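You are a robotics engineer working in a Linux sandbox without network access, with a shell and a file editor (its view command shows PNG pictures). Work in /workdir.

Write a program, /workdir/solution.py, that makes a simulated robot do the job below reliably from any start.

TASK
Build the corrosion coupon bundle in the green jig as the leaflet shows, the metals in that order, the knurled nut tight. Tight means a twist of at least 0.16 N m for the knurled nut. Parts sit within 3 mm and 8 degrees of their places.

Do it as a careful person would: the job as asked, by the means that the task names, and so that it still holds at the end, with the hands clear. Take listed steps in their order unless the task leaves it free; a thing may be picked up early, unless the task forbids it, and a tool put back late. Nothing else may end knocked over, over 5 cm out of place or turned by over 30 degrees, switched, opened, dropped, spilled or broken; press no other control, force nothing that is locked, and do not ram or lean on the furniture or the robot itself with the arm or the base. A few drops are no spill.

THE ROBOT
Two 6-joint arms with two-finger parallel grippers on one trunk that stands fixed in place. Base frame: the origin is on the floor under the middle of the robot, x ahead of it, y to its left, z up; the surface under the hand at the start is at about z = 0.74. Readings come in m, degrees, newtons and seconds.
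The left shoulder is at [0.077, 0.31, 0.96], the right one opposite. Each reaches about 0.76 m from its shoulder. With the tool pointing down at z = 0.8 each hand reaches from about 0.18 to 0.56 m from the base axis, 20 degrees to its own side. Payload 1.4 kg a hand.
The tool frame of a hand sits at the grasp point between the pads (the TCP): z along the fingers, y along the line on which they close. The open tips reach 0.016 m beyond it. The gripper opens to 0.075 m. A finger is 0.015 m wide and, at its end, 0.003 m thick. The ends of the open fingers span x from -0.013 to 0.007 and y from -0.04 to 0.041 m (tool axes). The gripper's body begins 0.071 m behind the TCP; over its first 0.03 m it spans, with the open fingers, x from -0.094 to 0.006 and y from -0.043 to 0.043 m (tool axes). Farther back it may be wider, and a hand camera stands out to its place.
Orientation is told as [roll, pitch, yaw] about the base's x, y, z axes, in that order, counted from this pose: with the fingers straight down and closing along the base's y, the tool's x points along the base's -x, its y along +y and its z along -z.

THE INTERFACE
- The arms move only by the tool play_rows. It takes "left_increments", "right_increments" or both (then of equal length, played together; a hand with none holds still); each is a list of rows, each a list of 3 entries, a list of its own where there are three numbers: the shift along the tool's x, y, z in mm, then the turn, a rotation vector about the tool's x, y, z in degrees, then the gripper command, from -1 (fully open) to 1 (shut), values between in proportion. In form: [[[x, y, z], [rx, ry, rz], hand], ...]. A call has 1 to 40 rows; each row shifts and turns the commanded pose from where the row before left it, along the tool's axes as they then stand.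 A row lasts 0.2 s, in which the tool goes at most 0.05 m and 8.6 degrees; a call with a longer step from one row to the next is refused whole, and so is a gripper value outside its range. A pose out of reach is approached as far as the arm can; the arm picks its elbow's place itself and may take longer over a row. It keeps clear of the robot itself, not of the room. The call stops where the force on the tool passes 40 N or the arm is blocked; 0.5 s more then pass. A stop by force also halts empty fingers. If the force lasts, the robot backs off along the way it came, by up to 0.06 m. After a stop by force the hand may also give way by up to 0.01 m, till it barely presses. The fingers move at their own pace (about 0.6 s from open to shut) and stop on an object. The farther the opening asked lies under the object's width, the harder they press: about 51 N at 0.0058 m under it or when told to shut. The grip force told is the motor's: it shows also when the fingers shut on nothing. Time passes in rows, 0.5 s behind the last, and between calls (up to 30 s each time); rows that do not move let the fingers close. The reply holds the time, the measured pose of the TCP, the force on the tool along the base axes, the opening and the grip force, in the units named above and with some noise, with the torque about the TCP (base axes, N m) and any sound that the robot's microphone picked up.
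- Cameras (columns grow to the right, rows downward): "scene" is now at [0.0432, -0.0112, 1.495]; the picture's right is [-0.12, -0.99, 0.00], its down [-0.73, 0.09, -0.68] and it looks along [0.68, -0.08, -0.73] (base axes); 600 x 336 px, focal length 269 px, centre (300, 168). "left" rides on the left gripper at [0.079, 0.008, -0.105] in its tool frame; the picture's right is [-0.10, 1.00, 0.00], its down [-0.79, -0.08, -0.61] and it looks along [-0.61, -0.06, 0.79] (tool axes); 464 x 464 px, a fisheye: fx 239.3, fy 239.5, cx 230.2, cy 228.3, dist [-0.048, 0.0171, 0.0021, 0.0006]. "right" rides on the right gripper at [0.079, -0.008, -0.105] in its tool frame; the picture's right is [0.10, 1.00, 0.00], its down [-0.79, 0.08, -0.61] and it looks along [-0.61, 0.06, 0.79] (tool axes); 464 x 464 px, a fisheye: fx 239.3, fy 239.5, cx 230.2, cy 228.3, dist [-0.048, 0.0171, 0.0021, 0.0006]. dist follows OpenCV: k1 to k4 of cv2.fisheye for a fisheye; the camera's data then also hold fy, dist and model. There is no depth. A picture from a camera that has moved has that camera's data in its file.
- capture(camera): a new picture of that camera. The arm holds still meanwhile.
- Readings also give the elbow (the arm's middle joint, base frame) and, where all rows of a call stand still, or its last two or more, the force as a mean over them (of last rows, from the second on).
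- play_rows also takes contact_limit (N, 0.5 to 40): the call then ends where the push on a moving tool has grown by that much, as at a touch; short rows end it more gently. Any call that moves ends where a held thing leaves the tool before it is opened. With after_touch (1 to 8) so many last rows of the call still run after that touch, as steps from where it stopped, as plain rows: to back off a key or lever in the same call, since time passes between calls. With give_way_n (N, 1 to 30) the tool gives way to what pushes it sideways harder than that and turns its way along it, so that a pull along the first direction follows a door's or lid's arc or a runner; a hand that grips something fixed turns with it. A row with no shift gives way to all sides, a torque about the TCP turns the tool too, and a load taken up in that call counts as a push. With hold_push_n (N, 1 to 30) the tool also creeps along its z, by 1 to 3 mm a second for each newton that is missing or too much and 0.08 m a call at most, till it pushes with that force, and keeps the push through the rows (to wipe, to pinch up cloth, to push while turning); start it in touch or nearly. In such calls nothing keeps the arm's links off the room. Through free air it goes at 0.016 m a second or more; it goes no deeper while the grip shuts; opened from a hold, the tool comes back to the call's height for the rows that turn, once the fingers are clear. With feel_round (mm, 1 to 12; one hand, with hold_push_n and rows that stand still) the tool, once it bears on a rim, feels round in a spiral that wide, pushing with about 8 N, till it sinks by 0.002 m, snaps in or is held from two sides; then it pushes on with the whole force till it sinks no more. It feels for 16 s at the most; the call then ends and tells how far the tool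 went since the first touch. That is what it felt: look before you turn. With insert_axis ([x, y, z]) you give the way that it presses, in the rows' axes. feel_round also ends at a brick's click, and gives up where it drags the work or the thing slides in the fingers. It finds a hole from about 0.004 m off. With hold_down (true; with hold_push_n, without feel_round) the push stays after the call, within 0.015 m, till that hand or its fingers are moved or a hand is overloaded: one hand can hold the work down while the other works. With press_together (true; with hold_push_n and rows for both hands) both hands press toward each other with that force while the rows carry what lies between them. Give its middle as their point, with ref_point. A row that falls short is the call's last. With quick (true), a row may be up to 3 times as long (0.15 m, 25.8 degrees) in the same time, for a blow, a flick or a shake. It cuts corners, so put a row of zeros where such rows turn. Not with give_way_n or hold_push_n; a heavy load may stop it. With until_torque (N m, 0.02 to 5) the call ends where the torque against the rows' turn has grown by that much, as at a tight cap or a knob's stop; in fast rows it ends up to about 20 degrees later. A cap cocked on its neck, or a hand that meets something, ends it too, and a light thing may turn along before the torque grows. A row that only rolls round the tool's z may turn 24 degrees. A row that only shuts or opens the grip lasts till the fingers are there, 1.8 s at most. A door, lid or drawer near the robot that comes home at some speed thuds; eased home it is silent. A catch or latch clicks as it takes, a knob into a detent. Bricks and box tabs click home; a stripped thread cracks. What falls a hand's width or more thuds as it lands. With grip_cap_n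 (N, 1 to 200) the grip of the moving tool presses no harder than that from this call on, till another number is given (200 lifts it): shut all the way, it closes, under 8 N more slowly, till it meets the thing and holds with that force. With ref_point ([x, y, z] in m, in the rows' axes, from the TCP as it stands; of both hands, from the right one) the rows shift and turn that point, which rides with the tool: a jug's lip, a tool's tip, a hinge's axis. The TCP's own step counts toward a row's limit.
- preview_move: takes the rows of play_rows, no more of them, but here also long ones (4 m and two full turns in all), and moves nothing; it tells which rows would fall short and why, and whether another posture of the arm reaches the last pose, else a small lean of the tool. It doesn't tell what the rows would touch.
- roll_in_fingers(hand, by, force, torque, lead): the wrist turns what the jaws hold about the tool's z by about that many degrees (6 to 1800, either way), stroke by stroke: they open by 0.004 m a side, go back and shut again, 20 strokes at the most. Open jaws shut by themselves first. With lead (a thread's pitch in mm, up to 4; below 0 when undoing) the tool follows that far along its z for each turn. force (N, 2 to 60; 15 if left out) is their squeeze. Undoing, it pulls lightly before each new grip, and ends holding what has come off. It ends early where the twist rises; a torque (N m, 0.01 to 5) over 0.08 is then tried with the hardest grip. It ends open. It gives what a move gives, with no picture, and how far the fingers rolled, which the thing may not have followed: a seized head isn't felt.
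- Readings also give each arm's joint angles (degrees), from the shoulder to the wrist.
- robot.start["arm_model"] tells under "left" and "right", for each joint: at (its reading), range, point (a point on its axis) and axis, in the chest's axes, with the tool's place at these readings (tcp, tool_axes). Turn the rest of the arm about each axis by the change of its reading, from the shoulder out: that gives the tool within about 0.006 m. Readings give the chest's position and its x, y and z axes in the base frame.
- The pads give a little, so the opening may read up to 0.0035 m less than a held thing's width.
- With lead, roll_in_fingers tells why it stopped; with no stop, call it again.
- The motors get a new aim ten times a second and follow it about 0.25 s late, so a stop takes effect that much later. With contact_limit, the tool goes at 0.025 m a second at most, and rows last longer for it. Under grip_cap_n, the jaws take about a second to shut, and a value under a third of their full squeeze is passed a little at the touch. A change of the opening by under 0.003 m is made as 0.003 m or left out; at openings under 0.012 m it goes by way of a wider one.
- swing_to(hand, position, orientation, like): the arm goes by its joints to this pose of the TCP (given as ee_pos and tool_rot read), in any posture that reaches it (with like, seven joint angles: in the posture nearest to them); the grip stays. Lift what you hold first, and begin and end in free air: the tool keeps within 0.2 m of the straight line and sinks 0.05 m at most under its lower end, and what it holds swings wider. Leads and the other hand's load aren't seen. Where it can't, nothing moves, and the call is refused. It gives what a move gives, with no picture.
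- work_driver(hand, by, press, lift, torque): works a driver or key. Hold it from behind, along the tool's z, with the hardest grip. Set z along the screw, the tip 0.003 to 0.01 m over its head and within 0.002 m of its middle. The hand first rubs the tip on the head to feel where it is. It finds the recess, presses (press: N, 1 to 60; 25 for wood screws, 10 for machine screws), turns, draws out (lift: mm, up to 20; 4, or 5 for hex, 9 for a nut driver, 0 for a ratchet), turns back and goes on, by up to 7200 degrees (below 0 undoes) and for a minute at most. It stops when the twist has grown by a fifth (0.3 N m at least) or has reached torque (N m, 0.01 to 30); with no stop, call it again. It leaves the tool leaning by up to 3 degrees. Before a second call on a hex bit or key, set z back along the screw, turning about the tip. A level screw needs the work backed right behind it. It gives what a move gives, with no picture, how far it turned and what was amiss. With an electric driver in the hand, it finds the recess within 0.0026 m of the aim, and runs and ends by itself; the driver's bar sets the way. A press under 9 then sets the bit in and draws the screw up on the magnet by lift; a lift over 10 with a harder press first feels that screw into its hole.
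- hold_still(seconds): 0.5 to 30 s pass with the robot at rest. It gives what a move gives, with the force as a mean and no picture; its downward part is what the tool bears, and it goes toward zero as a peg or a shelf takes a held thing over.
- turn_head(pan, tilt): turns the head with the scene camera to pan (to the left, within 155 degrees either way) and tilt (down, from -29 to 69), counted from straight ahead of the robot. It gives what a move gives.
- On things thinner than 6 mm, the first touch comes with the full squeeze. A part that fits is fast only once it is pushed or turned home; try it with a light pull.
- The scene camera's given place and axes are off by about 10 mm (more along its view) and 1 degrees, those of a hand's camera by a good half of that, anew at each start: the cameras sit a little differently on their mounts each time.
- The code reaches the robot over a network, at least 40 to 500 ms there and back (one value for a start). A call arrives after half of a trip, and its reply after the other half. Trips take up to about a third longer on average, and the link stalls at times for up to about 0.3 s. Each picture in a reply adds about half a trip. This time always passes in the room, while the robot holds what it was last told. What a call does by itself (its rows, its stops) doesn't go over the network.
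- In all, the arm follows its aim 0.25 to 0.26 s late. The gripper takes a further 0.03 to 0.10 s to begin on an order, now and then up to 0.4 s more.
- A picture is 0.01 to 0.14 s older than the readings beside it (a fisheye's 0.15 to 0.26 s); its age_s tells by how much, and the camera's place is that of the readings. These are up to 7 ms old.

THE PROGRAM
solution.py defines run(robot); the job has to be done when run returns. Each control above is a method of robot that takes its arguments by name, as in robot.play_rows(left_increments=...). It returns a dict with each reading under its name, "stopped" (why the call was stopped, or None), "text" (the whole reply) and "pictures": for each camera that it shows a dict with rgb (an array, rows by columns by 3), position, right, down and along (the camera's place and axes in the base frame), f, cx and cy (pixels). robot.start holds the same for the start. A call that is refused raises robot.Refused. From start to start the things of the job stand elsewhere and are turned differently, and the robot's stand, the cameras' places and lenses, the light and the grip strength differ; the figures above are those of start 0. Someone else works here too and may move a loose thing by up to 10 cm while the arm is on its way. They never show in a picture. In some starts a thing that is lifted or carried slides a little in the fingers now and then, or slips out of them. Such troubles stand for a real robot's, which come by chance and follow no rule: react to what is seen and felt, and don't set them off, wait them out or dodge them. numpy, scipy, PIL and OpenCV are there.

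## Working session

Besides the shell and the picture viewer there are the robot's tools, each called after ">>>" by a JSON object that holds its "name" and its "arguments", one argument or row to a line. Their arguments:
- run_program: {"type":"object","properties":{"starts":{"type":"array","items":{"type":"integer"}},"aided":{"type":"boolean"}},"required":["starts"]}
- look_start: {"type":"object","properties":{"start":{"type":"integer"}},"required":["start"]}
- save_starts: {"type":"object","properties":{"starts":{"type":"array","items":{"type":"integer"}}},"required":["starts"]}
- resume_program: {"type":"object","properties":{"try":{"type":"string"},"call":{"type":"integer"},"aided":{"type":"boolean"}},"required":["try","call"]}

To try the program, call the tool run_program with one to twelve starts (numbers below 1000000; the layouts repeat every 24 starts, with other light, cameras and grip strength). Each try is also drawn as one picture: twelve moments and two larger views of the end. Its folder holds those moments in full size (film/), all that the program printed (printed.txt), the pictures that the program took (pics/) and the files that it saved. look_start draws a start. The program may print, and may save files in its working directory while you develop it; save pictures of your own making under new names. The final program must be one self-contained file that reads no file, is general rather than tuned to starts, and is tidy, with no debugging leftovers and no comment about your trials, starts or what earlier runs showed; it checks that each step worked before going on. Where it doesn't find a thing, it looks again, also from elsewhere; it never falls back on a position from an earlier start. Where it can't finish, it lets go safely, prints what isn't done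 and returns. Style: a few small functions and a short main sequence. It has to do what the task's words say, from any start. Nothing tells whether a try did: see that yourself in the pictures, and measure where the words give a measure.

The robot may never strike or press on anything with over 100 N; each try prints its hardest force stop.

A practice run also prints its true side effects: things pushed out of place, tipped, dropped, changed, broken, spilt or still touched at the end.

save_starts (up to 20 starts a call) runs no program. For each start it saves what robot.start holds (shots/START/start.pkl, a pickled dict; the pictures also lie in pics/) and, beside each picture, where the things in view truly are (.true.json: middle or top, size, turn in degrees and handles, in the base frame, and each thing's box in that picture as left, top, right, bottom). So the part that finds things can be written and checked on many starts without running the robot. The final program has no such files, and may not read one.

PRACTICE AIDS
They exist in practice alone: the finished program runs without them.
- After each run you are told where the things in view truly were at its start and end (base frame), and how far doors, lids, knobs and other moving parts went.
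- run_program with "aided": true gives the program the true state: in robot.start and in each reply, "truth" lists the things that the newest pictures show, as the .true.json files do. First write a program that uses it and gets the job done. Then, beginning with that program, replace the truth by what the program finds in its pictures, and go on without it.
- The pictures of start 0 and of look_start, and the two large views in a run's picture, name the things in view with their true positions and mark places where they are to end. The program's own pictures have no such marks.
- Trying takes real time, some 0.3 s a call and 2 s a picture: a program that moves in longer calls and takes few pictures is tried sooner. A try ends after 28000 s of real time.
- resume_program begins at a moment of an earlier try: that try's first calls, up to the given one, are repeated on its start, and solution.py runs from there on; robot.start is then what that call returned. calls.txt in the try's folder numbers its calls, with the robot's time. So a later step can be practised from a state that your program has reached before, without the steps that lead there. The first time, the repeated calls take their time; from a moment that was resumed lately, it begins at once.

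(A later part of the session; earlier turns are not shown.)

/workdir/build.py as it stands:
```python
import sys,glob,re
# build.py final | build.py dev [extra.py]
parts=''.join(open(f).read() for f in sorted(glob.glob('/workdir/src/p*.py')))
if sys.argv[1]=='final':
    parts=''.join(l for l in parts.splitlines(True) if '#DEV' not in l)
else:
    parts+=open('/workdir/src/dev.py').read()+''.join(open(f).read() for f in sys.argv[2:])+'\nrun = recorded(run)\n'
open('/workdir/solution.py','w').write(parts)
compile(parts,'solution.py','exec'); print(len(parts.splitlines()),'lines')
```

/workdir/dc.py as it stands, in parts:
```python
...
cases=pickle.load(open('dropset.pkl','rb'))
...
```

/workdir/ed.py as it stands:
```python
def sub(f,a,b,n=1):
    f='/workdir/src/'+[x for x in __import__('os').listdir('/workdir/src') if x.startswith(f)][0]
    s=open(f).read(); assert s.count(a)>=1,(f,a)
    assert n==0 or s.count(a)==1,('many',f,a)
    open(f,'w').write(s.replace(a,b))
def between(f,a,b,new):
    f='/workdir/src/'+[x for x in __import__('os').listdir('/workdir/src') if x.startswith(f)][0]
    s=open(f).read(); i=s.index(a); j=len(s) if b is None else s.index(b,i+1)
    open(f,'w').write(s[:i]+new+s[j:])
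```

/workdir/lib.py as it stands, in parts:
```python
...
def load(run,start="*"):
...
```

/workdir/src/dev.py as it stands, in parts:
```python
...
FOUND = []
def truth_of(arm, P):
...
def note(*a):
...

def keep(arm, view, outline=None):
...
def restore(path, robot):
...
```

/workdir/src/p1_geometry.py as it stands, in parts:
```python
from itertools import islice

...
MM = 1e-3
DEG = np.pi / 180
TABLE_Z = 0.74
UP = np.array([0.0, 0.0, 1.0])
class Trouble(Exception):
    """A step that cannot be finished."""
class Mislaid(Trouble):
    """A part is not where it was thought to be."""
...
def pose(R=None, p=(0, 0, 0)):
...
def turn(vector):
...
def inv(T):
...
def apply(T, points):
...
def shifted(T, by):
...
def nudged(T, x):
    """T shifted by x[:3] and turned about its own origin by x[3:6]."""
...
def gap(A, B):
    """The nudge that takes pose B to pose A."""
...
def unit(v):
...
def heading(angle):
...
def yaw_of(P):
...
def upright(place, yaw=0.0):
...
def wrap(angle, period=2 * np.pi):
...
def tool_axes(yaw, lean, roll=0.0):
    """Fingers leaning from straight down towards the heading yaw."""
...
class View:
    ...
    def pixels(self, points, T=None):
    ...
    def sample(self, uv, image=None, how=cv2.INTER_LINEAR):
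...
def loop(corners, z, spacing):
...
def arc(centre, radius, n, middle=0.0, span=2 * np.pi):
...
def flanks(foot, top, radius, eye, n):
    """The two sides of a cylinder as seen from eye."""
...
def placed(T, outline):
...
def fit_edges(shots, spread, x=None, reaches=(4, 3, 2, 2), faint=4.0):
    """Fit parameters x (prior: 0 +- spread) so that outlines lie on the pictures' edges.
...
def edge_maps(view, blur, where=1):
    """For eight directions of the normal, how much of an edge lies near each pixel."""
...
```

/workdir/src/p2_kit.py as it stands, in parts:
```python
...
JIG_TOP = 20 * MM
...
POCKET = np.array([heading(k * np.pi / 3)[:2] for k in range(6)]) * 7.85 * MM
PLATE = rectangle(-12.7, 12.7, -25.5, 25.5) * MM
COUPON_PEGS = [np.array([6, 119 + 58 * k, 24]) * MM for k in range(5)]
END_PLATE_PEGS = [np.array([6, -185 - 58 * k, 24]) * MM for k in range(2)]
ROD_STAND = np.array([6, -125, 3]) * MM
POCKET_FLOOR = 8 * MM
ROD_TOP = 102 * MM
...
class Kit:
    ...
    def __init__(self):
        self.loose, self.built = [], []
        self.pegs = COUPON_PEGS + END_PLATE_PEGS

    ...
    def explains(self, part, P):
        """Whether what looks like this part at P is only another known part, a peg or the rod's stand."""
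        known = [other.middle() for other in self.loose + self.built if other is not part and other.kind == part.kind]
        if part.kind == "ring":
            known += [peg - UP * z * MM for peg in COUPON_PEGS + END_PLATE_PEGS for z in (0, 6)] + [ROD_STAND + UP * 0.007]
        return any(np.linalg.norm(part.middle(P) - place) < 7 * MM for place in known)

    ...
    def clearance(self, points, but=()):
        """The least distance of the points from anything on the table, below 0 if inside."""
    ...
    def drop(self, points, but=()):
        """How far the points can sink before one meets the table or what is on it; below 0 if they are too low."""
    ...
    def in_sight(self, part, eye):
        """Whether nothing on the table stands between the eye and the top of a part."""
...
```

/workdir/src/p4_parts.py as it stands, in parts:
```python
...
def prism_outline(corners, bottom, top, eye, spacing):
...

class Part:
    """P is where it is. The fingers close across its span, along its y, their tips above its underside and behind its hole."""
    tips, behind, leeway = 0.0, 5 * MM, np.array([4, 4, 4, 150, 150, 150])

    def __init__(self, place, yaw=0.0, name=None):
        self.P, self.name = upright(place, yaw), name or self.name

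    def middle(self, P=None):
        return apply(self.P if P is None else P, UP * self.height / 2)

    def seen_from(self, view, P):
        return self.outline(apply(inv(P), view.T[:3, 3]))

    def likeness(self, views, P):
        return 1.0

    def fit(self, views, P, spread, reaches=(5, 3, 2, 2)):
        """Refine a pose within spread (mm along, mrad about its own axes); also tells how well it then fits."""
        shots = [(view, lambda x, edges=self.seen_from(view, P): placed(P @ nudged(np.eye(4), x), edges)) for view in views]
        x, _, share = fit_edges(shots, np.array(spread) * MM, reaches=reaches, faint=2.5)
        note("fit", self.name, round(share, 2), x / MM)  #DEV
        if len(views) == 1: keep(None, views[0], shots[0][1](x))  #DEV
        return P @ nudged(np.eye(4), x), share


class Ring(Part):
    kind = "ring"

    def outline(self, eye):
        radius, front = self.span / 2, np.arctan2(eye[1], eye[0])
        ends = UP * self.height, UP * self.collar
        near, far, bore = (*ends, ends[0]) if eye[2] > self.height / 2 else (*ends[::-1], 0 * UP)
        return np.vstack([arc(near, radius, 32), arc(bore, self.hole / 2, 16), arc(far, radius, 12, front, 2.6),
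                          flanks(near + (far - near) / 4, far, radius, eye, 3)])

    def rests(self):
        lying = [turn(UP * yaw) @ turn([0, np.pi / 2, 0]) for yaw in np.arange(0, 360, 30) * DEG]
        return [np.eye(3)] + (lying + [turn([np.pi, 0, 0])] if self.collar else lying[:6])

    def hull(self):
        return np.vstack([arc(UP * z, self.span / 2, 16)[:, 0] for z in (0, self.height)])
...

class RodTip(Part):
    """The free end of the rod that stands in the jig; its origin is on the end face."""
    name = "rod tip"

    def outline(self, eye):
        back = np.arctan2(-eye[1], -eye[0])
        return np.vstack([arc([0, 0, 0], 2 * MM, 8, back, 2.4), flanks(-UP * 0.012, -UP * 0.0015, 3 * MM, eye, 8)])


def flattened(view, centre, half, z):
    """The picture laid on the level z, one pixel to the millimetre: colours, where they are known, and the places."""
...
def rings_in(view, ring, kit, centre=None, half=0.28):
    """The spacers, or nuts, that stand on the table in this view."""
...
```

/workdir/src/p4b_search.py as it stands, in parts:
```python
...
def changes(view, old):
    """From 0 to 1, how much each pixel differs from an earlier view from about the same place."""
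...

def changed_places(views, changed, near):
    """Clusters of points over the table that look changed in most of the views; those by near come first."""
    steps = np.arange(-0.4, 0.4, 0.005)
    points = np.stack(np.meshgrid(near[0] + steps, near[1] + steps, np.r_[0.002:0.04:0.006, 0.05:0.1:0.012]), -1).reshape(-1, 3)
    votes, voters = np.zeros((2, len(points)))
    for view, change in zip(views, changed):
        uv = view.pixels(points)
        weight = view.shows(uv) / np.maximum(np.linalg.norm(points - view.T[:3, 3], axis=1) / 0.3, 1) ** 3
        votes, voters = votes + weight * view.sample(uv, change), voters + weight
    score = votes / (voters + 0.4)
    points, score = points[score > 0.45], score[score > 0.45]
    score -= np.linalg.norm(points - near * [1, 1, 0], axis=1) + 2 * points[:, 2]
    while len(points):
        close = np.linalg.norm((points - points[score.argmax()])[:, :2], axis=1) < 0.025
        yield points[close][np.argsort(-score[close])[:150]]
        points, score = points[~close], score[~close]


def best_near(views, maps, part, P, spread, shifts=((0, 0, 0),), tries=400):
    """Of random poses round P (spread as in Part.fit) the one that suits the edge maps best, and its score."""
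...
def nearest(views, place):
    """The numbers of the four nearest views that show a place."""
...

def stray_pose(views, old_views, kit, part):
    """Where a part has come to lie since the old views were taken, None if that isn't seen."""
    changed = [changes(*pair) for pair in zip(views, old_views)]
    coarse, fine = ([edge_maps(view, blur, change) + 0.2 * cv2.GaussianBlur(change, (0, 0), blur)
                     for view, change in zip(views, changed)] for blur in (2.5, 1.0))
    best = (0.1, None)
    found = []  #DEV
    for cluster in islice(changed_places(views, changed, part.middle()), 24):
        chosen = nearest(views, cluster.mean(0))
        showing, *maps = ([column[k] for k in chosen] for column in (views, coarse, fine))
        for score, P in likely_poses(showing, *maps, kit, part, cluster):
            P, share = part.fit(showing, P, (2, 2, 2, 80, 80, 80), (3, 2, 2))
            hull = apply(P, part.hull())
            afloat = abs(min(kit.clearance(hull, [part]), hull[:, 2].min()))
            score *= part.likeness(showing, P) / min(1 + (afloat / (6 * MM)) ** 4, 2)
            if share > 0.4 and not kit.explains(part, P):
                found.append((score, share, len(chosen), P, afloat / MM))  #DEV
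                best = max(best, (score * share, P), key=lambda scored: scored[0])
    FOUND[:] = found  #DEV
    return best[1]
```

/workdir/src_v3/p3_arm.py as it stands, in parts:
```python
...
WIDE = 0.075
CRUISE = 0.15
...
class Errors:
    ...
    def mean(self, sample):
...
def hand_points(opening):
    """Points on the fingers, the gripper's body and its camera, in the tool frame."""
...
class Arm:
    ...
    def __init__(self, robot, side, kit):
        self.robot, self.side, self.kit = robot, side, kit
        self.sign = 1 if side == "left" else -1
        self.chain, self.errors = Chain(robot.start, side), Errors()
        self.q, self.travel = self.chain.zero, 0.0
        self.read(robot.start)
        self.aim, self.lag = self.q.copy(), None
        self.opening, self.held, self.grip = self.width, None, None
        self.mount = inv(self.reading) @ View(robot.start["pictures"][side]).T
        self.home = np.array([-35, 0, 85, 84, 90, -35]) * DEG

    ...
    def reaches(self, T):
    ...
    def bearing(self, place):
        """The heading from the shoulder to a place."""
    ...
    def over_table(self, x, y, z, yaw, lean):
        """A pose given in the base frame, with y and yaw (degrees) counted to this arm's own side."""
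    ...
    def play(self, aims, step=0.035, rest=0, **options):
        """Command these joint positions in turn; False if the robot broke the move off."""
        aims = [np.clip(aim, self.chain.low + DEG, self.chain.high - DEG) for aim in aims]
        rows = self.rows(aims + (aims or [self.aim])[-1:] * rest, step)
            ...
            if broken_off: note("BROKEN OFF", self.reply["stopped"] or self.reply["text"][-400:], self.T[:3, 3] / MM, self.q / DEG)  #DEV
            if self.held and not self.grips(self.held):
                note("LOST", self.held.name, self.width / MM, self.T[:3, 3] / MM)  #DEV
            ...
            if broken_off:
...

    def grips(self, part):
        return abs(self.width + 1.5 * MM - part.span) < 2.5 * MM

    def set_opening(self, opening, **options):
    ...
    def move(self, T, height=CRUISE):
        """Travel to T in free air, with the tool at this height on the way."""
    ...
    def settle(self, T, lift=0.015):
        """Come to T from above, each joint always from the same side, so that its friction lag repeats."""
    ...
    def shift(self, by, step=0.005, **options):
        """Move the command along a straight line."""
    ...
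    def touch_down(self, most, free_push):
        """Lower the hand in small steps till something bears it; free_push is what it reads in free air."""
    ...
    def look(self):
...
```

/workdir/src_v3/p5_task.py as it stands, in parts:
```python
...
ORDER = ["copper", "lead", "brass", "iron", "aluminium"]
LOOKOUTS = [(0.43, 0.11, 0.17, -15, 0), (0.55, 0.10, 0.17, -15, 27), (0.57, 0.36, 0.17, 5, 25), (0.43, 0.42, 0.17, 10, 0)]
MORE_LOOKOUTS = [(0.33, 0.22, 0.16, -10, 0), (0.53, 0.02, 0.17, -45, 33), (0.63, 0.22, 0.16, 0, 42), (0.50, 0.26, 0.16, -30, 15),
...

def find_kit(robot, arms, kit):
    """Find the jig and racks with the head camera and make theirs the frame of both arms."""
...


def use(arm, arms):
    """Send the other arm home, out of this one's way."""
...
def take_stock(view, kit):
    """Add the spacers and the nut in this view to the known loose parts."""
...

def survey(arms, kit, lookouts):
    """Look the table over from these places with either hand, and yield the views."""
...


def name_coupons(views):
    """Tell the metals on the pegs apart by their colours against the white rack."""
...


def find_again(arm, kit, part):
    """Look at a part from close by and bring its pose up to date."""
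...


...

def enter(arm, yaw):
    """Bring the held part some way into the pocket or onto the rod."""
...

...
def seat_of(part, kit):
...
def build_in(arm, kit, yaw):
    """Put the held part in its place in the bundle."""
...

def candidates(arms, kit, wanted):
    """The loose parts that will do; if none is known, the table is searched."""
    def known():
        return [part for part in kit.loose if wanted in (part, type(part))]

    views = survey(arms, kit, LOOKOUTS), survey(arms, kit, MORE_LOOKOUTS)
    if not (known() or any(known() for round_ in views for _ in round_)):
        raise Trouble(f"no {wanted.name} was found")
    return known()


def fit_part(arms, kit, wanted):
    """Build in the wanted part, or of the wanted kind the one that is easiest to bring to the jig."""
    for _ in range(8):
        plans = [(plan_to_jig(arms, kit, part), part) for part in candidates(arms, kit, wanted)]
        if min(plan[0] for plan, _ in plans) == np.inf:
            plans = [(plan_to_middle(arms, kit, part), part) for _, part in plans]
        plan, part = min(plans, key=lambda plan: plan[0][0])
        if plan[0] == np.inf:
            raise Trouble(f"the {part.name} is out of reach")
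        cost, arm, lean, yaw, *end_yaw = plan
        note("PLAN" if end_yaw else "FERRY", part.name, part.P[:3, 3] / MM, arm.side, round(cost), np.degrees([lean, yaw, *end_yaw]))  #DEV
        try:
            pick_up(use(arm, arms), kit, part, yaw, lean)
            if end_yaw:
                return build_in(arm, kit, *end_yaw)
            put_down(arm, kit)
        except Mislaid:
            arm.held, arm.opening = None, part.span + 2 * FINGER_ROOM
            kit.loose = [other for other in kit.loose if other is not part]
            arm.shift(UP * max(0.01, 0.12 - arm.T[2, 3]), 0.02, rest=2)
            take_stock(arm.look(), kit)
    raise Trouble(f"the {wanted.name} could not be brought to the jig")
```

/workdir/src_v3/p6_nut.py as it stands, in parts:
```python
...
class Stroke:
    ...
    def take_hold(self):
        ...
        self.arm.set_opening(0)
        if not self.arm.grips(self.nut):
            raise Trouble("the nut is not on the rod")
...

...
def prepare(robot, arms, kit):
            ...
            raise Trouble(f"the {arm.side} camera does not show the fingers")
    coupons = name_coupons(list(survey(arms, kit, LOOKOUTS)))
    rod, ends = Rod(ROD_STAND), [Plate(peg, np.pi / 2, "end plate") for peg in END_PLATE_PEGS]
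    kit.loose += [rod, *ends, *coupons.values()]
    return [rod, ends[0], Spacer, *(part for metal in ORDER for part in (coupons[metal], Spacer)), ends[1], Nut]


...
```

```bash
cd /workdir && python - <<'EOF'
from ed import *
between('p4_','class Part:','class RodTip','''class Part:
    """P is where it is. The fingers close across its span, along its y, their tips above its underside and behind its hole.

    Spreads of a pose are in mm along and mrad about the part's own axes; leeway is the one for searches.
    """
    tips, behind, two_sided, steady = 0.0, 5 * MM, False, 30 * DEG
    astray = doubted = False

    def __init__(self, place, yaw=0.0, name=None):
        self.P, self.name = upright(place, yaw), name or self.name

    def middle(self, P=None):
        return apply(self.P if P is None else P, UP * self.height / 2)

    def stands(self):
        """Whether it is upright on the table or in its place on a rack."""
        return self.P[2, 2] > 0.9999 and self.P[2, 3] < 4 * MM or self.racked()

    def racked(self):
        return self.P[2, 2] > 0.9999 and any(np.linalg.norm(self.P[:3, 3] - place) < 3 * MM for place in PEGS + [ROD_STAND])

    def rest_at(self, P):
        """Take a pose as found, and make it exact where the part is about level or a round part lies on its side."""
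        middle, R = self.middle(P), P[:3, :3]
        if self.two_sided and R[2, 2] < 0:
            R = R @ turn([np.pi, 0, 0])
        if R[2, 2] > 0.96 and np.ptp(self.hull() @ R[2]) < self.height + 3 * MM:
            R = turn(UP * yaw_of(R))
            middle[2] = self.height / 2 if middle[2] < self.height / 2 + 3 * MM else middle[2]
        elif self.kind != "plate":
            across = unit(np.cross(UP, R[:, 2]))
            R = np.c_[across, np.cross(R[:, 2], across), R[:, 2]]
        self.P = pose(R, middle - self.middle(pose(R)))

    def seen_from(self, view, P):
        return self.outline(apply(inv(P), view.T[:3, 3]))

    def likeness(self, views, P):
        return 1.0

    def fit(self, views, P, spread, reaches=(5, 3, 2, 2)):
        """Refine a pose within spread; also tells the share of the outline that then lies on edges."""
        shots = [(view, lambda x, edges=self.seen_from(view, P): placed(P @ nudged(np.eye(4), x), edges)) for view in views]
        x, _, share = fit_edges(shots, np.array(spread) * MM, reaches=reaches, faint=2.5)
        if len(views) == 1: note("fit", self.name, round(share, 2), x / MM)  #DEV
        if len(views) == 1: keep(None, views[0], shots[0][1](x))  #DEV
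        return P @ nudged(np.eye(4), x), share


class Ring(Part):
    kind, leeway = "ring", np.array([4, 4, 4, 150, 150, 0])

    def outline(self, eye):
        radius, front = self.span / 2, np.arctan2(eye[1], eye[0])
        ends = UP * self.height, UP * self.collar
        near, far, bore = (*ends, ends[0]) if eye[2] > self.height / 2 else (*ends[::-1], 0 * UP)
        return np.vstack([arc(near, radius, 32), arc(bore, self.hole / 2, 16), arc(far, radius, 12, front, 2.6),
                          flanks(near + (far - near) / 4, far, radius, eye, 3)])

    def rests(self):
        lying = [turn(UP * yaw) @ turn([0, np.pi / 2, 0]) for yaw in np.arange(0, 360, 30) * DEG]
        return [np.eye(3)] * 2 + (lying[:6] if self.two_sided else lying + [turn([np.pi, 0, 0])] * 2)

    def hull(self):
        return np.vstack([arc(UP * z, self.span / 2, 16)[:, 0] for z in (0, self.height)])

    def pinches(self):
        """Ways to hold it: the point between the pads, the line on which they close, the span there and a cost."""
        return [(UP * (self.height + self.collar) / 2, heading(a * DEG), self.span, 0) for a in range(0, 360, 15)]


class Spacer(Ring):
    name, span, hole, height, collar, two_sided = "spacer", 14 * MM, 6.6 * MM, 8 * MM, 0.0, True


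class Nut(Ring):
    name, span, hole, height, collar, behind = "knurled nut", 26 * MM, 6.1 * MM, 13 * MM, 4 * MM, 7.5 * MM


class Plate(Part):
    kind, leeway = "plate", np.array([4, 4, 4, 150, 150, 150])
    span, height, tips, two_sided, steady = 51 * MM, 3 * MM, -2.5 * MM, True, 50 * DEG

    def outline(self, eye):
        return np.vstack([prism_outline(PLATE, 0, self.height, eye, 2 * MM), arc(UP * self.height, 3.3 * MM, 14)])

    def shade(self, views, P):
        """The colour of a plate at P, in logarithms, against that of the table."""
        spots = apply(P, [(x * MM, y * MM, 1.5 * MM) for x in (-7, 0, 7) for y in (-18, -10, 10, 18)])
        return np.median([np.log(np.median(view.sample(view.pixels(spots)), 0) + 10) - np.log(np.median(view.rgb[view.free > 0], 0) + 10)
                          for view in views], 0)

    def likeness(self, views, P):
        """From 0 to 1, how well the colour at P matches this plate's."""
        off = self.shade(views, P) - self.colour
        return 1 / (1 + (off.mean() / 0.8) ** 2 + (off.std() / 0.15) ** 2)

    def rests(self):
        slopes = [np.eye(3)] + [turn(heading(a * DEG) * 0.5) for a in (0, 90, 180, 270)]
        return [turn(UP * yaw) @ slope for yaw in np.arange(0, 180, 20) * DEG for slope in slopes]

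    def hull(self):
        return np.vstack([np.c_[PLATE, np.full(4, z)] for z in (0, self.height)] + [loop(PLATE, 0, 4 * MM)[:, 0]])

    def pinches(self):
        ways = [(x, 0, a, self.span, abs(x) * 2) for x in (0, -6, 6) for a in (90, 270)]
        ways += [(0, y, a, 25.4 * MM, 10 + abs(y)) for y in (0, -8, 8, -16, 16) for a in (0, 180)]
        return [(np.array([x, y, 1.5]) * MM, heading(a * DEG), span, cost) for x, y, a, span, cost in ways]


class Rod(Part):
    kind, leeway = "rod", np.array([1.5, 3, 10, 60, 50, 0])
    name, span, height, tips, steady = "tie rod", 6 * MM, 94 * MM, 72 * MM, 2 * DEG

    def outline(self, eye):
        head = loop(POCKET * 0.955, 12 * MM, 1.2 * MM)
        behind = unit(head[:, 0, :2]) @ unit(eye[:2]) < -0.88
        edges = [head[~behind], flanks(UP * 0.02, UP * 0.09, self.span / 2, eye, 16)]
        if eye[2] < 0.6 * np.linalg.norm(eye) + 0.02:
            front = np.arctan2(eye[1], eye[0])
            edges = [edges[1], flanks(UP * 0.002, UP * 0.01, 7 * MM, eye, 6), arc(UP * self.height, 2.5 * MM, 4, front, 2.6)]
            edges += [arc(UP * z, 7 * MM, 8, front, 2.4) for z in (0, 12 * MM)]
        return np.vstack(edges)

    def rests(self):
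        standing = [turn(UP * yaw) for yaw in np.arange(0, 360, 70) * DEG]
        return standing + [turn(UP * yaw) @ turn([0, 93 * DEG, 0]) for yaw in np.arange(0, 360, 8) * DEG]

    def hull(self):
        return np.vstack([arc(UP * z, self.span / 2 if z > 0.012 else 7 * MM, 4, np.pi / 4)[:, 0] for z in np.linspace(0, self.height, 20)])

    def pinches(self):
        return [(UP * z * MM, heading(a * DEG), self.span, abs(z - 68) / 2) for z in (68, 55, 80, 42, 30) for a in range(0, 360, 30)]


''')
sub('p2','''ROD_STAND =''','''PEGS = COUPON_PEGS + END_PLATE_PEGS
ROD_STAND =''')
sub('p2','self.pegs = COUPON_PEGS + END_PLATE_PEGS','self.pegs, self.first_views = PEGS, []')
sub('p2','for peg in COUPON_PEGS + END_PLATE_PEGS for','for peg in PEGS for',0)
sub('p3','''            if self.held and not self.grips(self.held):''','''            if self.held and not self.grips(self.span):''')
sub('p3','''    def grips(self, part):
        return abs(self.width + 1.5 * MM - part.span) < 2.5 * MM''','''    def grips(self, span):
        return abs(self.width + 1.5 * MM - span) < 2.5 * MM''')
sub('p3','self.opening, self.held, self.grip = self.width, None, None','self.opening, self.held, self.grip, self.span = self.width, None, None, None')
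sub('p6','self.arm.grips(self.nut)','self.arm.grips(self.nut.span)',0)
sub('p4b','''def stray_pose(views, old_views, kit, part):
    """Where a part has come to lie since the old views were taken, None if that isn't seen."""
    changed = [changes(*pair) for pair in zip(views, old_views)]''','''def stray_pose(views, kit, part, near):
    """Where a part, lost near a place, has come to lie since the kit's first views; None if that isn't seen."""
    changed = [changes(*pair) for pair in zip(views, kit.first_views)]''')
sub('p4b','changed_places(views, changed, part.middle())','changed_places(views, changed, near)')
sub('p4b','best = (0.1, None)','best = (0.11, None)')

between('p5','LOOKOUTS = ','def find_kit','''LOOKOUTS = [(0.33, 0.22, 0.16, -10, 0), (0.43, 0.11, 0.17, -15, 0), (0.53, 0.02, 0.17, -45, 33), (0.55, 0.10, 0.17, -15, 27),
            (0.50, 0.26, 0.16, -30, 15), (0.57, 0.36, 0.17, 5, 25), (0.43, 0.42, 0.17, 10, 0)]
FAR_LOOKOUTS = [(0.63, 0.22, 0.16, 0, 42), (0.60, 0.48, 0.16, 25, 40), (0.36, 0.56, 0.16, 45, 10)]


''')
between('p5','def survey','def name_coupons','''def survey(arms, lookouts):
    """Look the table over from these places with either hand, and yield the views."""
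    for arm in arms:
        arm.opening = WIDE
        for lookout in lookouts:
            use(arm, arms).move(arm.over_table(*lookout))
            yield arm.look()


''')
between('p5','def find_again','def enter','''def find_again(arm, kit, part, wide=False):
    """Look at a part from close by and bring its pose up to date; wide looks some millimetres round it, too."""
    view, guesses = arm.look(), [part.P]
    if not part.stands():
        around_it, spread = part.leeway * 0.7, np.minimum(part.leeway, (2, 2, 1.5, 30, 30, 30)) + 1e-3
    elif isinstance(part, Ring):
        around_it, spread = (8, 8, 0, 0, 0, 0), (2, 2, 1.5, 1, 1, 1)
    else:
        around_it, spread = (8, 8, 0, 0, 0, 250 if isinstance(part, Rod) else 80), (1.5, 1.5, 0.3, 3, 3, 40)
    if wide and not part.racked():
        guesses += [best_near([view], [edge_maps(view, blur)], part, part.P, around_it, tries=3000)[1] for blur in (1, 1.5, 2.5)]
    fits = [part.fit([view], guess, spread) for guess in guesses if guess is part.P or not kit.explains(part, guess)]
    P, share = max(fits, key=lambda fit: fit[1] - 10 * np.linalg.norm((fit[0] - part.P)[:3, 3]))
    if share < 0.45 and not part.doubted:
        note("GONE", part.name, part.P[:3, 3] / MM, share)  #DEV
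        raise Mislaid(f"the {part.name} has gone")
    if share > 0.35 and not (isinstance(part, Rod) and part.racked()):
        part.P = P


def search(arms, kit, part, near):
    """Look for a part that was lost near a place, first where it last rested; False if it is not seen."""
    views = list(survey(arms, LOOKOUTS))
    P, share = part.fit([views[k] for k in nearest(views, part.middle())], part.P, (1.5, 1.5, 1, 10, 10, 20), (3, 2, 2))
    note("STILL", round(share, 2))  #DEV
    part.doubted = share > (0.55 if isinstance(part, Rod) else 0.7) and not kit.explains(part, P)
    if not part.doubted:
        P = stray_pose(views, kit, part, near)
        note("SEARCH", [(round(f[0], 2), round(f[1], 2), np.round(part.middle(f[3]) / MM)) for f in sorted(FOUND, key=lambda f: -f[0] * f[1])[:7:2]])  #DEV
        if P is None:
            return False
        part.rest_at(P)
        part.astray = True
    note("FOUND", part.name, part.middle() / MM, "axis", np.round(part.P[:3, 2] * 100), truth_of(None, part.P))  #DEV
    return True


# ---------------------------------------------------------------- planning a grasp

TIP = np.array([6.5, 0, 14.6]) * MM
PAD = np.array([(x, 0, z) for z in np.arange(0, 14.7, 0.4) for x in np.arange(-16, 6.6, 0.5)
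                if z < min(13.45 + 0.175 * x, 18 + 1.1 * x)]) * MM
FINGER_ROOM = 5 * MM
STEEPEST = 33 * DEG

# The tool takes the part at T, closing on span; lands: with its tips on what the part rests on.
# It then holds it over the jig with the heading yaw or, if that is None, lays it on the free table.
Plan = namedtuple("Plan", "cost arm part T span lands yaw", defaults=[None] * 6)


def cheapest(*plans):
    return min((Plan(np.inf), *plans), key=lambda plan: plan.cost)


def grasp(part, place, yaw, lean):
    """The tool's pose for holding a part that stands at this place."""
    R = tool_axes(yaw, lean)
    tips = max(part.tips, -place[2]) if part.tips else 0
    behind = part.behind - (0 if tips else lean / (10 * DEG) * MM)
    return pose(R, place + UP * tips - heading(yaw) * behind - R @ TIP)


def pinch(R, point, depth):
    """The pose with axes R at which the pads cover a point and reach that deep below it."""
    pad = PAD @ R.T
    return pose(R, point - pad[np.abs(pad[:, 2] - pad[:, 2].min() - depth) < 0.7 * MM].mean(0))


def mouth(part):
    """Where a part's origin is as it begins to enter the pocket or to go over the rod."""
    return UP * (JIG_TOP if isinstance(part, Rod) else ROD_TOP)


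def crowding(kit, part, T, span):
    """The cost of the opened hand at T being near to anything but this part; infinite if it touches."""
    points = apply(T, hand_points(span + 2 * FINGER_ROOM))
    behind = points[np.linalg.norm(points - T[:3, 3], axis=1) > 0.05]
    free = min(kit.clearance(points, [part]), behind[:, 2].min() + 4 * MM)
    return np.inf if free < 0 else 5 * max(0, 6 - free / MM)


def blindness(arm, kit, part, T):
    return 0 if kit.in_sight(part, apply(shifted(T, UP * 0.012), arm.mount[:3, 3])) else 100


def best_heading(arm, kit, part, place, yaws, lean, over=0.0):
    """Of these headings the one that suits the arm best, with its cost; the cost is infinite if none does."""
    best = (np.inf, None)
    for off, yaw in sorted((abs(wrap(yaw - arm.bearing(place))), wrap(yaw)) for yaw in yaws):
        cost, T = 0.08 * off / DEG, grasp(part, place, yaw, lean)
        if cost < best[0] and off < 115 * DEG and arm.reaches(shifted(T, UP * over)):
            cost += crowding(kit, part, T, part.span) + (0 if over else blindness(arm, kit, part, T))
            best = min(best, (cost, yaw), key=lambda costed: costed[0])
    return best


def plan_to_jig(arms, kit, part):
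    """The best way for one arm to take a standing part and hold it over the jig."""
    best, place = Plan(np.inf), part.P[:3, 3]
    yaws = yaw_of(part.P) + np.array([0, np.pi]) if isinstance(part, Plate) else np.arange(-180, 180, 15) * DEG
    for lean, arm in product(np.arange(6 * DEG, STEEPEST + 0.01, 3 * DEG), arms):
        if lean / DEG > best.cost or not part.stands():
            break
        cost, yaw = best_heading(arm, kit, part, place, yaws, lean)
        if cost < np.inf:
            ends = {Plate: [0], Rod: yaw - yaw_of(part.P) + np.arange(6) * np.pi / 3}.get(type(part), yaws)
            more, end = best_heading(arm, kit, part, mouth(part) + UP * 0.003, ends, lean, 0.015)
            lands = place[2] < 8 * MM and not isinstance(part, Rod)
            best = cheapest(best, Plan(lean / DEG + cost + more, arm, part, grasp(part, place, yaw, lean), part.span, lands, end))
    return best


def free_middle(arm, kit):
    """A free place of the table that both arms reach."""
    grid = [apply(arm.chain.frame, [x, y, TABLE_Z]) * [1, 1, 0] for x in (0.36, 0.33, 0.39) for y in np.arange(-0.12, 0.13, 0.03)]
    return max(grid, key=lambda p: min(kit.clearance(p + [[0, 0, 0.005], [-0.06, 0, 0.03]]), 0.06) - 0.1 * np.linalg.norm(p - grid[4]))


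def landing(arm, kit, part, grip, span, place):
    """How to set a part, held by grip, upright at a place or else on its side: a cost and the tool's pose."""
    for tilt, slack in ((0, part.steady), (-np.pi / 2, 15 * DEG), (np.pi / 2, 15 * DEG)):
        wanted = wrap(np.arctan2(-grip[0, 2], -grip[2, 2]) + tilt, np.pi if part.two_sided else 2 * np.pi)
        leans = [np.clip(wanted, -most, most) for most in np.array([72, 54, 42, 30, 18]) * DEG]
        for lean, yaw in product(dict.fromkeys(leans), np.array([0, -45, 45, -90, 90, -135, 135]) * DEG):
            T = pose(tool_axes(yaw, lean))
            if abs(lean - wanted) > slack or isinstance(part, Plate) and abs((T @ grip)[0, 1]) > np.hypot(*(T @ grip)[1:3, 1]) / 4:
                continue
            hull = apply(T @ grip, part.hull())
            T[:3, 3] = place - [*hull[:, :2].mean(0), min(hull[:, 2].min(), apply(T, PAD)[:, 2].min())]
            if crowding(kit, part, T, span) < 20 and arm.reaches(T) and arm.reaches(shifted(T, UP * 0.03)):
                return 0.5 * abs(lean - wanted) / DEG + 200 * bool(tilt), T
    return np.inf, None


def plan_to_middle(arms, kit, part):
    """The best way to take up a part, however it lies, and to set it right where both arms reach it."""
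    ways = []
    for (point, closing, span, cost), arm, lean in product(part.pinches(), arms, np.arange(-42, 53, 3) * DEG):
        point, closing = apply(part.P, point), part.P[:3, :3] @ closing
        yaw, slope = np.arctan2(-closing[0], closing[1]), np.arcsin(closing[2])
        off = abs(wrap(yaw - arm.bearing(point)))
        if abs(slope) < 27 * DEG and off < (115 if lean > 0 else 150) * DEG:
            cost += (abs(lean - 6 * DEG) + 1.5 * abs(slope) + 0.08 * off) / DEG
            ways.append((cost, arm, turn(heading(yaw) * slope) @ tool_axes(yaw, lean), point, span))
    best, middle = Plan(np.inf), free_middle(arms[0], kit)
    for cost, arm, R, point, span in sorted(ways, key=lambda way: way[0]):
        T = pinch(R, point, 4 * MM)
        if cost > best.cost or not arm.reaches(T):
            continue
        below = kit.drop(apply(T, np.vstack([hand_points(span + 2 * spare) for spare in (0, FINGER_ROOM)])), [part])
        if below < -3.6 * MM:
            continue
        lands = below < 5 * MM
        T = pinch(R, point, 4 * MM + below * lands)
        cost += crowding(kit, part, shifted(T, UP * 0.004 * lands), span) + blindness(arm, kit, part, T) + 8 * max(0, -below / MM - 2.5)
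        if cost < best.cost:
            cost += landing(arm, kit, part, inv(T) @ part.P, span, middle)[0]
            best = cheapest(best, Plan(cost, arm, part, T, span, lands))
    return best


def best_plan(arms, kit, parts):
    """A part that has gone astray comes first, then one that can go straight to the jig."""
    for group, planner in product(([part for part in parts if part.astray], parts), (plan_to_jig, plan_to_middle)):
        plan = cheapest(*(planner(arms, kit, part) for part in group))
        if plan.cost < np.inf:
            return plan
    raise Trouble(f"the {parts[0].name} lies where the fingers cannot take it")


# ---------------------------------------------------------------- handling

def pick_up(kit, plan):
    arm, part = plan.arm, plan.part
    hold = inv(part.P) @ plan.T
    rises = apply(part.P, part.hull())[:, 2].max() - apply(plan.T, PAD)[:, 2].min()
    over = UP * (min(rises, 0.013) + 0.003)
    wide = arm.opening = plan.span + 2 * FINGER_ROOM + 0.014 * (isinstance(part, Rod) and part.stands())
    arm.move(shifted(plan.T, UP * 0.05))
    find_again(arm, kit, part, wide=True)
    for _ in range(4):
        arm.settle(shifted(part.P @ hold, over))
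        find_again(arm, kit, part)
        note("hover", gap(arm.T, shifted(part.P @ hold, over)) / MM)  #DEV
        if np.linalg.norm((arm.T - part.P @ hold)[:2, 3]) < 2 * MM:
            break
    free_push = arm.push
    arm.shift((part.P @ hold - arm.T)[:3, 3], 0.003)
    if plan.lands:
        arm.touch_down(0.012, free_push)
    arm.set_opening(0)
    note("gripped", round(arm.width / MM, 1), arm.push, apply(arm.T, TIP) / MM, part.P[:3, 3] / MM)  #DEV
    if not arm.grips(plan.span):
        arm.set_opening(wide)
        raise Mislaid(f"the fingers missed the {part.name}")
    view = arm.look()
    P = shifted(part.P, UP * ((arm.T - part.P @ hold)[2, 3] - 0.9 * MM if plan.lands else 0.4 * MM))
    if part.stands():
        P = upright(P[:3, 3], yaw_of(arm.T @ pose(tool_axes(0, 0)) if isinstance(part, Ring) else P))
    arm.held, arm.grip, arm.span = part, inv(arm.T) @ P, plan.span
    arm.grip[1, 3] -= part.middle(arm.grip)[1]
    if plan.yaw is not None:
        check_hold(arm, view, 0.1 if isinstance(part, Rod) and part.racked() else 1)
    kit.loose.remove(part)
    kit.pegs = [peg for peg in kit.pegs if np.linalg.norm(peg - part.P[:3, 3]) > 0.01]
    part.doubted = False
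    arm.shift(UP * 0.025)


def check_hold(arm, view, play=1.0):
    """Measure how the held part lies in the fingers; returns its pose."""
    across = 1.5 if isinstance(arm.held, Rod) else 0.1
    P, share = arm.held.fit([view], arm.T @ arm.grip, np.array([1.5, across, 0.1, 10, 10, 20]) * play)
    arm.grip = inv(arm.T) @ P
    note("hold", round(share, 2), arm.grip[:3, 3] / MM, truth_of(arm, P))  #DEV
    return P


def let_go(arm, spare):
    part, arm.held = arm.held, None
    part.P = arm.T @ arm.grip
    arm.set_opening(min(arm.span + 2 * spare, WIDE))


def put_down(arm, kit):
    """Set the held part on the free table."""
    part = arm.held
    T = landing(arm, kit, part, arm.grip, arm.span, free_middle(arm, kit))[1]
    if T is None:
        raise Trouble(f"there is no way to put the {part.name} down")
    arm.move(shifted(T, UP * 0.035), CRUISE + 0.06 * isinstance(part, Rod))
    arm.look()
    arm.settle(shifted(T, UP * 0.012))
    arm.touch_down(0.03, arm.push)
    note("put down", gap(arm.T, T) / MM, arm.push, np.round((arm.T @ arm.grip)[:3, 2] * 100))  #DEV
    let_go(arm, 0.012)
    part.P, part.astray = upright(part.middle() * [1, 1, 0], yaw_of(part.P)), False
    kit.loose.append(part)
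    arm.shift(UP * 0.03)


''')
sub('p1','from itertools import islice','from collections import namedtuple\nfrom itertools import islice, product')
between('p5','def candidates',None,'''def candidates(arms, kit, wanted):
    """The loose parts that will do; if none is known, the table is searched."""
    views = survey(arms, LOOKOUTS + FAR_LOOKOUTS)
    while not (known := [part for part in kit.loose if wanted in (part, type(part))]):
        view = next(views, None)
        if view is None:
            raise Trouble(f"no {wanted.name} was found")
        take_stock(view, kit)
    return known


def recover(arms, kit, arm, part):
    """Let go, back away and find a part that was missed or lost; True if it has fallen into its seat."""
    near = part.middle(arm.T @ arm.grip if arm.held else None)
    arm.held = None
    arm.set_opening(max(arm.opening, arm.width, part.span + 2 * FINGER_ROOM))
    arm.shift(UP * max(0.01, 0.13 - arm.T[2, 3]), 0.02, rest=2)
    kit.loose = [other for other in kit.loose if other is not part]
    if not search(arms, kit, part, near):
        return False
    seated = part.P[2, 2] > 0.99 and np.linalg.norm(part.P[:3, 3] - UP * seat_of(part, kit)) < 3.5 * MM
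    (kit.built if seated else kit.loose).append(part)
    return seated


def fit_part(arms, kit, wanted):
    """Build in the wanted part, or of the wanted kind the one that is easiest to bring to the jig."""
    for _ in range(14):
        plan = best_plan(arms, kit, candidates(arms, kit, wanted))
        note("FERRY" if plan.yaw is None else "PLAN", plan.part.name, plan.part.P[:3, 3] / MM, plan.arm.side, round(plan.cost), "lean/yaw/end", np.degrees([np.arctan2(-plan.T[2, 0], -plan.T[2, 2]), np.arctan2(-plan.T[0, 1], plan.T[1, 1]), plan.yaw or 0]), round(plan.span / MM), plan.lands)  #DEV
        arm = use(plan.arm, arms)
        try:
            pick_up(kit, plan)
            if plan.yaw is not None:
                return build_in(arm, kit, plan.yaw)
            put_down(arm, kit)
        except Mislaid:
            if recover(arms, kit, arm, plan.part):
                return
    raise Trouble(f"the {wanted.name} could not be brought to the jig")
''')
sub('p6','''    coupons = name_coupons(list(survey(arms, kit, LOOKOUTS)))
    rod, ends = Rod(ROD_STAND), [Plate(peg, np.pi / 2, "end plate") for peg in END_PLATE_PEGS]
    kit.loose += [rod, *ends, *coupons.values()]
''','''    views = kit.first_views = list(survey(arms, LOOKOUTS))
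    coupons = name_coupons(views)
    rod, ends = Rod(ROD_STAND), [Plate(peg, np.pi / 2, "end plate") for peg in END_PLATE_PEGS]
    for plate in [*ends, *coupons.values()]:
        plate.colour = plate.shade([views[k] for k in nearest(views, plate.middle())], plate.P)
    kit.loose += [rod, *ends, *coupons.values()]
    for view in views:
        take_stock(view, kit)
''')
EOF
python build.py dev; grep -n "def rings_in" -A26 src/p4_parts.py | head -5
```

```text
1702 lines
182:def rings_in(view, ring, kit, centre=None, half=0.28):
183-    """The spacers, or nuts, that stand on the table in this view."""
184-    ahead = view.T[:3, 3] + 0.1 * view.T[:3, 2]
185-    colours, known, places = flattened(view, ahead if centre is None else centre, half, ring.height)
186-    light = cv2.GaussianBlur(colours.mean(2), (0, 0), 0.8)
```

```bash
cd /workdir && python - <<'EOF'
from ed import *
between('p4_','    def stands(self)','    def seen_from','''    def racked(self):
        return self.stands and any(np.linalg.norm(self.P[:3, 3] - place) < 4 * MM for place in PEGS + [ROD_STAND])

    def rest_at(self, P):
        """Take a pose as found, and make it exact where the part is about level or a round part lies on its side."""
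        middle, R, self.stands = self.middle(P), P[:3, :3], False
        if self.two_sided and R[2, 2] < 0:
            R = R @ turn([np.pi, 0, 0])
        if R[2, 2] > 0.96 and np.ptp(self.hull() @ R[2]) < self.height + 3 * MM:
            R, foot = turn(UP * yaw_of(R)), middle - UP * self.height / 2
            for place in [foot * [1, 1, 0]] + {"plate": PEGS, "rod": [ROD_STAND]}.get(self.kind, []):
                if np.linalg.norm(foot - place) < 3.5 * MM:
                    middle[2], self.stands = place[2] + self.height / 2, True
        elif self.kind != "plate":
            across = unit(np.cross(UP, R[:, 2]))
            R = np.c_[across, np.cross(R[:, 2], across), R[:, 2]]
        self.P = pose(R, middle - self.middle(pose(R)))

''')
sub('p4_','''    astray = doubted = False''','''    stands, astray, doubted = True, False, False''')
sub('p4_','''    Spreads of a pose are''','''    It stands if it is upright on the table or in its place on a rack.
    Spreads of a pose are''')
sub('p5','part.stands()','part.stands',0)
sub('p5','part.P, part.astray = upright(part.middle() * [1, 1, 0], yaw_of(part.P)), False','part.P, part.stands, part.astray = upright(part.middle() * [1, 1, 0], yaw_of(part.P)), True, False')
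sub('p4_','''def rings_in(view, ring, kit, centre=None, half=0.28):''','''def rings_in(view, ring, kit):''')
sub('p4_','''    ahead = view.T[:3, 3] + 0.1 * view.T[:3, 2]
    colours, known, places = flattened(view, ahead if centre is None else centre, half, ring.height)''','''    colours, known, places = flattened(view, view.T[:3, 3] + 0.1 * view.T[:3, 2], 0.28, ring.height)''')
EOF
cat > tp.py <<'EOF'
from dc import *
import time,sys
def make(n,place): return (Rod if 'rod' in n else Spacer if n=='spacer' else Nut if 'nut' in n else Plate)(place,np.pi/2,n)
def state(s):
    f=sorted(glob.glob(f'runs/020_start{s}/cp_*.pkl'),key=lambda f:int(f.split('_')[-1][:-4]))[0]
    arms,kit,steps,w=restore(f,None); return arms,kit
def show(plan,part,t):
    if plan.cost==np.inf: return 'NONE %.0fs'%t
    T=plan.T; s='%s c%.0f lean %.0f yaw %.0f roll %.0f span %.0f %s'%(plan.arm.side[0],plan.cost,np.degrees(np.arctan2(-T[2,0],-T[2,2])),np.degrees(np.arctan2(-T[0,1],T[1,1])),np.degrees(np.arcsin(T[2,1])),plan.span/MM,'L' if plan.lands else '-')
    if plan.yaw is None:
        c,E=landing(plan.arm,KIT[0],part,inv(T)@part.P,plan.span,free_middle(plan.arm,KIT[0]))
        s+=' -> c%.0f lean %.0f yaw %.0f'%(c,np.degrees(np.arctan2(-E[2,0],-E[2,2])),np.degrees(np.arctan2(-E[0,1],E[1,1])))
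    return s+' %.0fs'%t
KIT=[0]
def one(a):
    name,P,origin,s=a
    arms,kit=state(s); KIT[0]=kit
    kit.loose=[p for p in kit.loose if np.linalg.norm(p.P[:3,3]-origin)>0.008 and not isinstance(p,Ring) and (not isinstance(p,Rod))]
    part=make(name,(0,0,0)); part.rest_at(P); kit.loose.append(part); t=time.time()
    try: plan=best_plan(arms,kit,[part])
    except Trouble: plan=Plan(np.inf)
    return '%s %s t%.0f y%.0f %s'%(name[:6],np.round(part.middle()/MM),np.degrees(np.arccos(part.P[2,2])),np.degrees(np.arctan2(part.P[1,2],part.P[0,2])),show(plan,part,time.time()-t))
if __name__=='__main__':
    from multiprocessing import Pool
    if sys.argv[1]=='set':
        R=pickle.load(open('/tmp/R.pkl','rb'))
        bad=[9,16,31,37,40,42,46,71,72,76,80,11,54,27,19,26,53,47]
        jobs=[(cases[i]['name'],P,cases[i]['origin']*MM,0) for i,P,f,t in R if P is not None and i not in bad]
    else:
        jobs=[('tie rod',pose(turn(UP*y*DEG)@turn([0,93*DEG,0]),np.array(p)*MM-heading(y*DEG)*0.047+UP*0.007),ROD_STAND,s) for s,p in ((0,(-130,0,0)),(19,(110,-40,0)),(4,(-110,-130,0)),(4,(110,-90,0))) for y in range(0,360,30)]
    with Pool(2) as p:
        for r in p.imap(one,jobs): print(r,flush=True)
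EOF
export OMP_NUM_THREADS=1; time timeout 570 python tp.py set
```

```text
tie ro [  91. -103.   11.] t102 y2 r c222 lean 27 yaw 2 roll 0 span 6 L -> c200 lean 39 yaw -0 7s
spacer [ 68. -35.   4.] t0 y0 r c23 lean 21 yaw -0 roll 0 span 14 L 2s
spacer [ 36. -52.  24.] t0 y0 r c17 lean 12 yaw 37 roll 0 span 14 L -> c0 lean 12 yaw -0 2s
spacer [-130.  -47.    4.] t0 y0 r c15 lean 15 yaw 30 roll 0 span 14 L 1s
alumin [23. 82. 12.] t23 y-92 r c74 lean 36 yaw 57 roll 12 span 25 L -> c0 lean 17 yaw 90 4s
iron c [-16.  66.  15.] t31 y95 l c37 lean 6 yaw -89 roll 2 span 25 L -> c3 lean -18 yaw -90 1s
brass  [ 26. 304.  15.] t0 y0 l c69 lean 6 yaw -86 roll 0 span 25 L -> c0 lean 6 yaw -90 8s
copper [-112.  164.    2.] t0 y0 r c17 lean 15 yaw 53 roll 0 span 51 L 0s
spacer [ 93. -65.   4.] t0 y0 r c24 lean 24 yaw 15 roll 0 span 14 L 3s
spacer [32. 49. 24.] t0 y0 l c25 lean 21 yaw -30 roll 0 span 14 L -> c0 lean 21 yaw -0 4s
copper [ -4. 206.  23.] t16 y109 l c47 lean 6 yaw -59 roll -3 span 25 L -> c0 lean -9 yaw -90 2s
end pl [   1. -128.   15.] t0 y0 r c19 lean 6 yaw 65 roll 0 span 51 L -> c0 lean 6 yaw -0 1s
spacer [ 4. 29. 24.] t0 y0 r c19 lean 15 yaw 35 roll 0 span 14 L -> c0 lean 15 yaw -0 3s
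alumin [ 94. 232.   2.] t0 y0 l c27 lean 18 yaw 11 roll 0 span 25 L -> c0 lean 18 yaw -90 1s
spacer [-90. 173.   4.] t0 y0 r c21 lean 21 yaw 45 roll 0 span 14 L 2s
knurle [-243. -284.    6.] t0 y0 r c15 lean 15 yaw -15 roll 0 span 26 L 1s
spacer [-92. -51.   4.] t0 y0 r c15 lean 15 yaw 30 roll 0 span 14 L 1s
spacer [ -21. -180.   18.] t0 y0 NONE 10s
tie ro [  73. -144.    7.] t92 y-70 NONE 4s
spacer [56. 54.  4.] t0 y0 r c140 lean 27 yaw 15 roll 0 span 14 L 2s
brass  [-89. 206.   2.] t0 y0 l c64 lean 30 yaw -47 roll 0 span 51 L 0s
iron c [-78. 127.   2.] t0 y0 l c36 lean 30 yaw -36 roll 0 span 51 L 0s
copper [-184.  122.    2.] t0 y0 r c24 lean 15 yaw -26 roll 0 span 51 L 0s
lead c [-117.  109.    3.] t7 y163 l c3 lean 6 yaw -28 roll 1 span 51 L -> c0 lean -1 yaw -0 0s
end pl [ 20. -81.  12.] t19 y81 r c54 lean 15 yaw 44 roll -11 span 25 L -> c0 lean 30 yaw 90 2s
knurle [ 119. -408.    9.] t177 y95 r c238 lean 33 yaw -25 roll 2 span 26 L -> c207 lean -42 yaw 135 18s
tie ro [ -66. -154.   10.] t100 y149 l c38 lean 42 yaw -31 roll 0 span 6 L -> c0 lean -58 yaw -135 6s
spacer [ 26. -64.   6.] t87 y6 NONE 2s
lead c [-8. 64. 16.] t28 y90 l c54 lean 6 yaw 53 roll -18 span 25 L -> c0 lean 28 yaw -90 1s
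iron c [  8. 206.  15.] t0 y0 l c20 lean 6 yaw -89 roll 0 span 51 L -> c0 lean 6 yaw -0 1s
end pl [  15. -207.   14.] t0 y0 NONE 6s
end pl [  14. -135.   14.] t0 y0 NONE 6s
copper [ 84. 231.   4.] t13 y38 l c22 lean 21 yaw 44 roll 1 span 51 L -> c0 lean 34 yaw -0 0s
brass  [-87. 207.   2.] t0 y0 l c62 lean 30 yaw -39 roll 0 span 51 L 0s
tie ro [ 135. -126.    3.] t94 y-10 r c235 lean 33 yaw -10 roll 0 span 6 L -> c200 lean 37 yaw -0 4s
spacer [-76.  66.   4.] t0 y0 r c16 lean 15 yaw 45 roll 0 span 14 L 1s
lead c [ 1. 66. 13.] t28 y95 l c38 lean 9 yaw -87 roll 1 span 25 L -> c0 lean -19 yaw -90 1s
end pl [   2. -120.   15.] t0 y0 r c16 lean 6 yaw 46 roll 0 span 51 L -> c0 lean 6 yaw -0 0s
spacer [153. -74.   4.] t0 y0 r c31 lean 36 yaw 22 roll 0 span 14 L -> c0 lean 36 yaw -0 6s
brass  [ 82. 183.   2.] t0 y0 l c26 lean 18 yaw -29 roll 0 span 25 L -> c0 lean 18 yaw -90 1s
spacer [ -4. 443.   7.] t69 y58 l c23 lean -0 yaw 58 roll 0 span 14 L -> c14 lean 42 yaw -0 2s
spacer [-63. 269.   4.] t0 y0 l c29 lean 27 yaw -0 roll 0 span 14 L 3s
alumin [-83. 215.   2.] t0 y0 l c15 lean 6 yaw 19 roll 0 span 25 L -> c0 lean 6 yaw -90 0s
spacer [146. -50.   4.] t0 y0 r c30 lean 36 yaw 15 roll 0 span 14 L -> c0 lean 36 yaw -0 7s
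end pl [249. 144.   2.] t0 y0 NONE 6s
copper [-77. 156.   2.] t0 y0 l c57 lean 30 yaw -50 roll 0 span 51 L 0s
end pl [  9. -45.  22.] t0 y0 r c33 lean 6 yaw -41 roll 0 span 25 L -> c0 lean 6 yaw 90 2s
spacer [-45. 126.  18.] t0 y0 l c11 lean 6 yaw -37 roll 0 span 14 L -> c0 lean 6 yaw -0 2s
knurle [-3. -5. 27.] t179 y-95 l c263 lean 42 yaw -95 roll 0 span 26 L -> c203 lean -42 yaw -135 10s
tie ro [ 93. -10.   5.] t89 y-151 r c143 lean 33 yaw 29 roll 0 span 6 L -> c1 lean -54 yaw 135 5s
spacer [53. 65.  4.] t0 y0 l c47 lean 27 yaw 15 roll 0 span 14 L 2s
iron c [-150.  109.    2.] t0 y0 r c24 lean 15 yaw -35 roll 0 span 51 L 0s
spacer [ -93. -267.    4.] t0 y0 r c15 lean 15 yaw -0 roll 0 span 14 L 1s
brass  [-100.  300.    2.] t0 y0 l c33 lean 30 yaw -12 roll 0 span 51 L 0s
spacer [ 26. -36.  24.] t0 y0 r c22 lean 3 yaw -85 roll 0 span 14 L -> c0 lean 3 yaw -0 3s
end pl [ 21. -82.  11.] t20 y87 r c53 lean 18 yaw 72 roll -5 span 25 L -> c0 lean 37 yaw 90 3s
copper [-118.  138.    4.] t5 y34 l c11 lean 6 yaw -28 roll -4 span 51 L -> c0 lean 8 yaw -0 0s
tie ro [ 92. -83.   3.] t93 y-60 NONE 5s
knurle [  50. -310.    6.] t0 y0 r c16 lean 15 yaw -15 roll 0 span 26 L 1s
alumin [18. 75. 20.] t8 y77 l c23 lean 6 yaw -129 roll 4 span 51 L -> c0 lean -1 yaw -0 0s
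brass  [86. 91.  2.] t0 y0 l c33 lean 30 yaw -30 roll 0 span 51 L 0s
iron c [  5. 155.  16.] t0 y0 l c24 lean 15 yaw -73 roll 0 span 51 L -> c0 lean 15 yaw -0 1s
copper [-15. 204.  16.] t0 y0 l c20 lean 6 yaw 80 roll 0 span 51 L -> c0 lean 6 yaw -0 1s
end pl [   3. -203.   21.] t26 y-117 NONE 6s
spacer [ 53. 114.   4.] t0 y0 l c138 lean 21 yaw -3 roll 0 span 14 L -> c0 lean 21 yaw -0 13s
spacer [-76. -12.   9.] t0 y0 r c1 lean 6 yaw 25 roll 0 span 14 L -> c0 lean 6 yaw -0 0s
real	1m37.684s
user	3m1.104s
sys	0m5.304s
```

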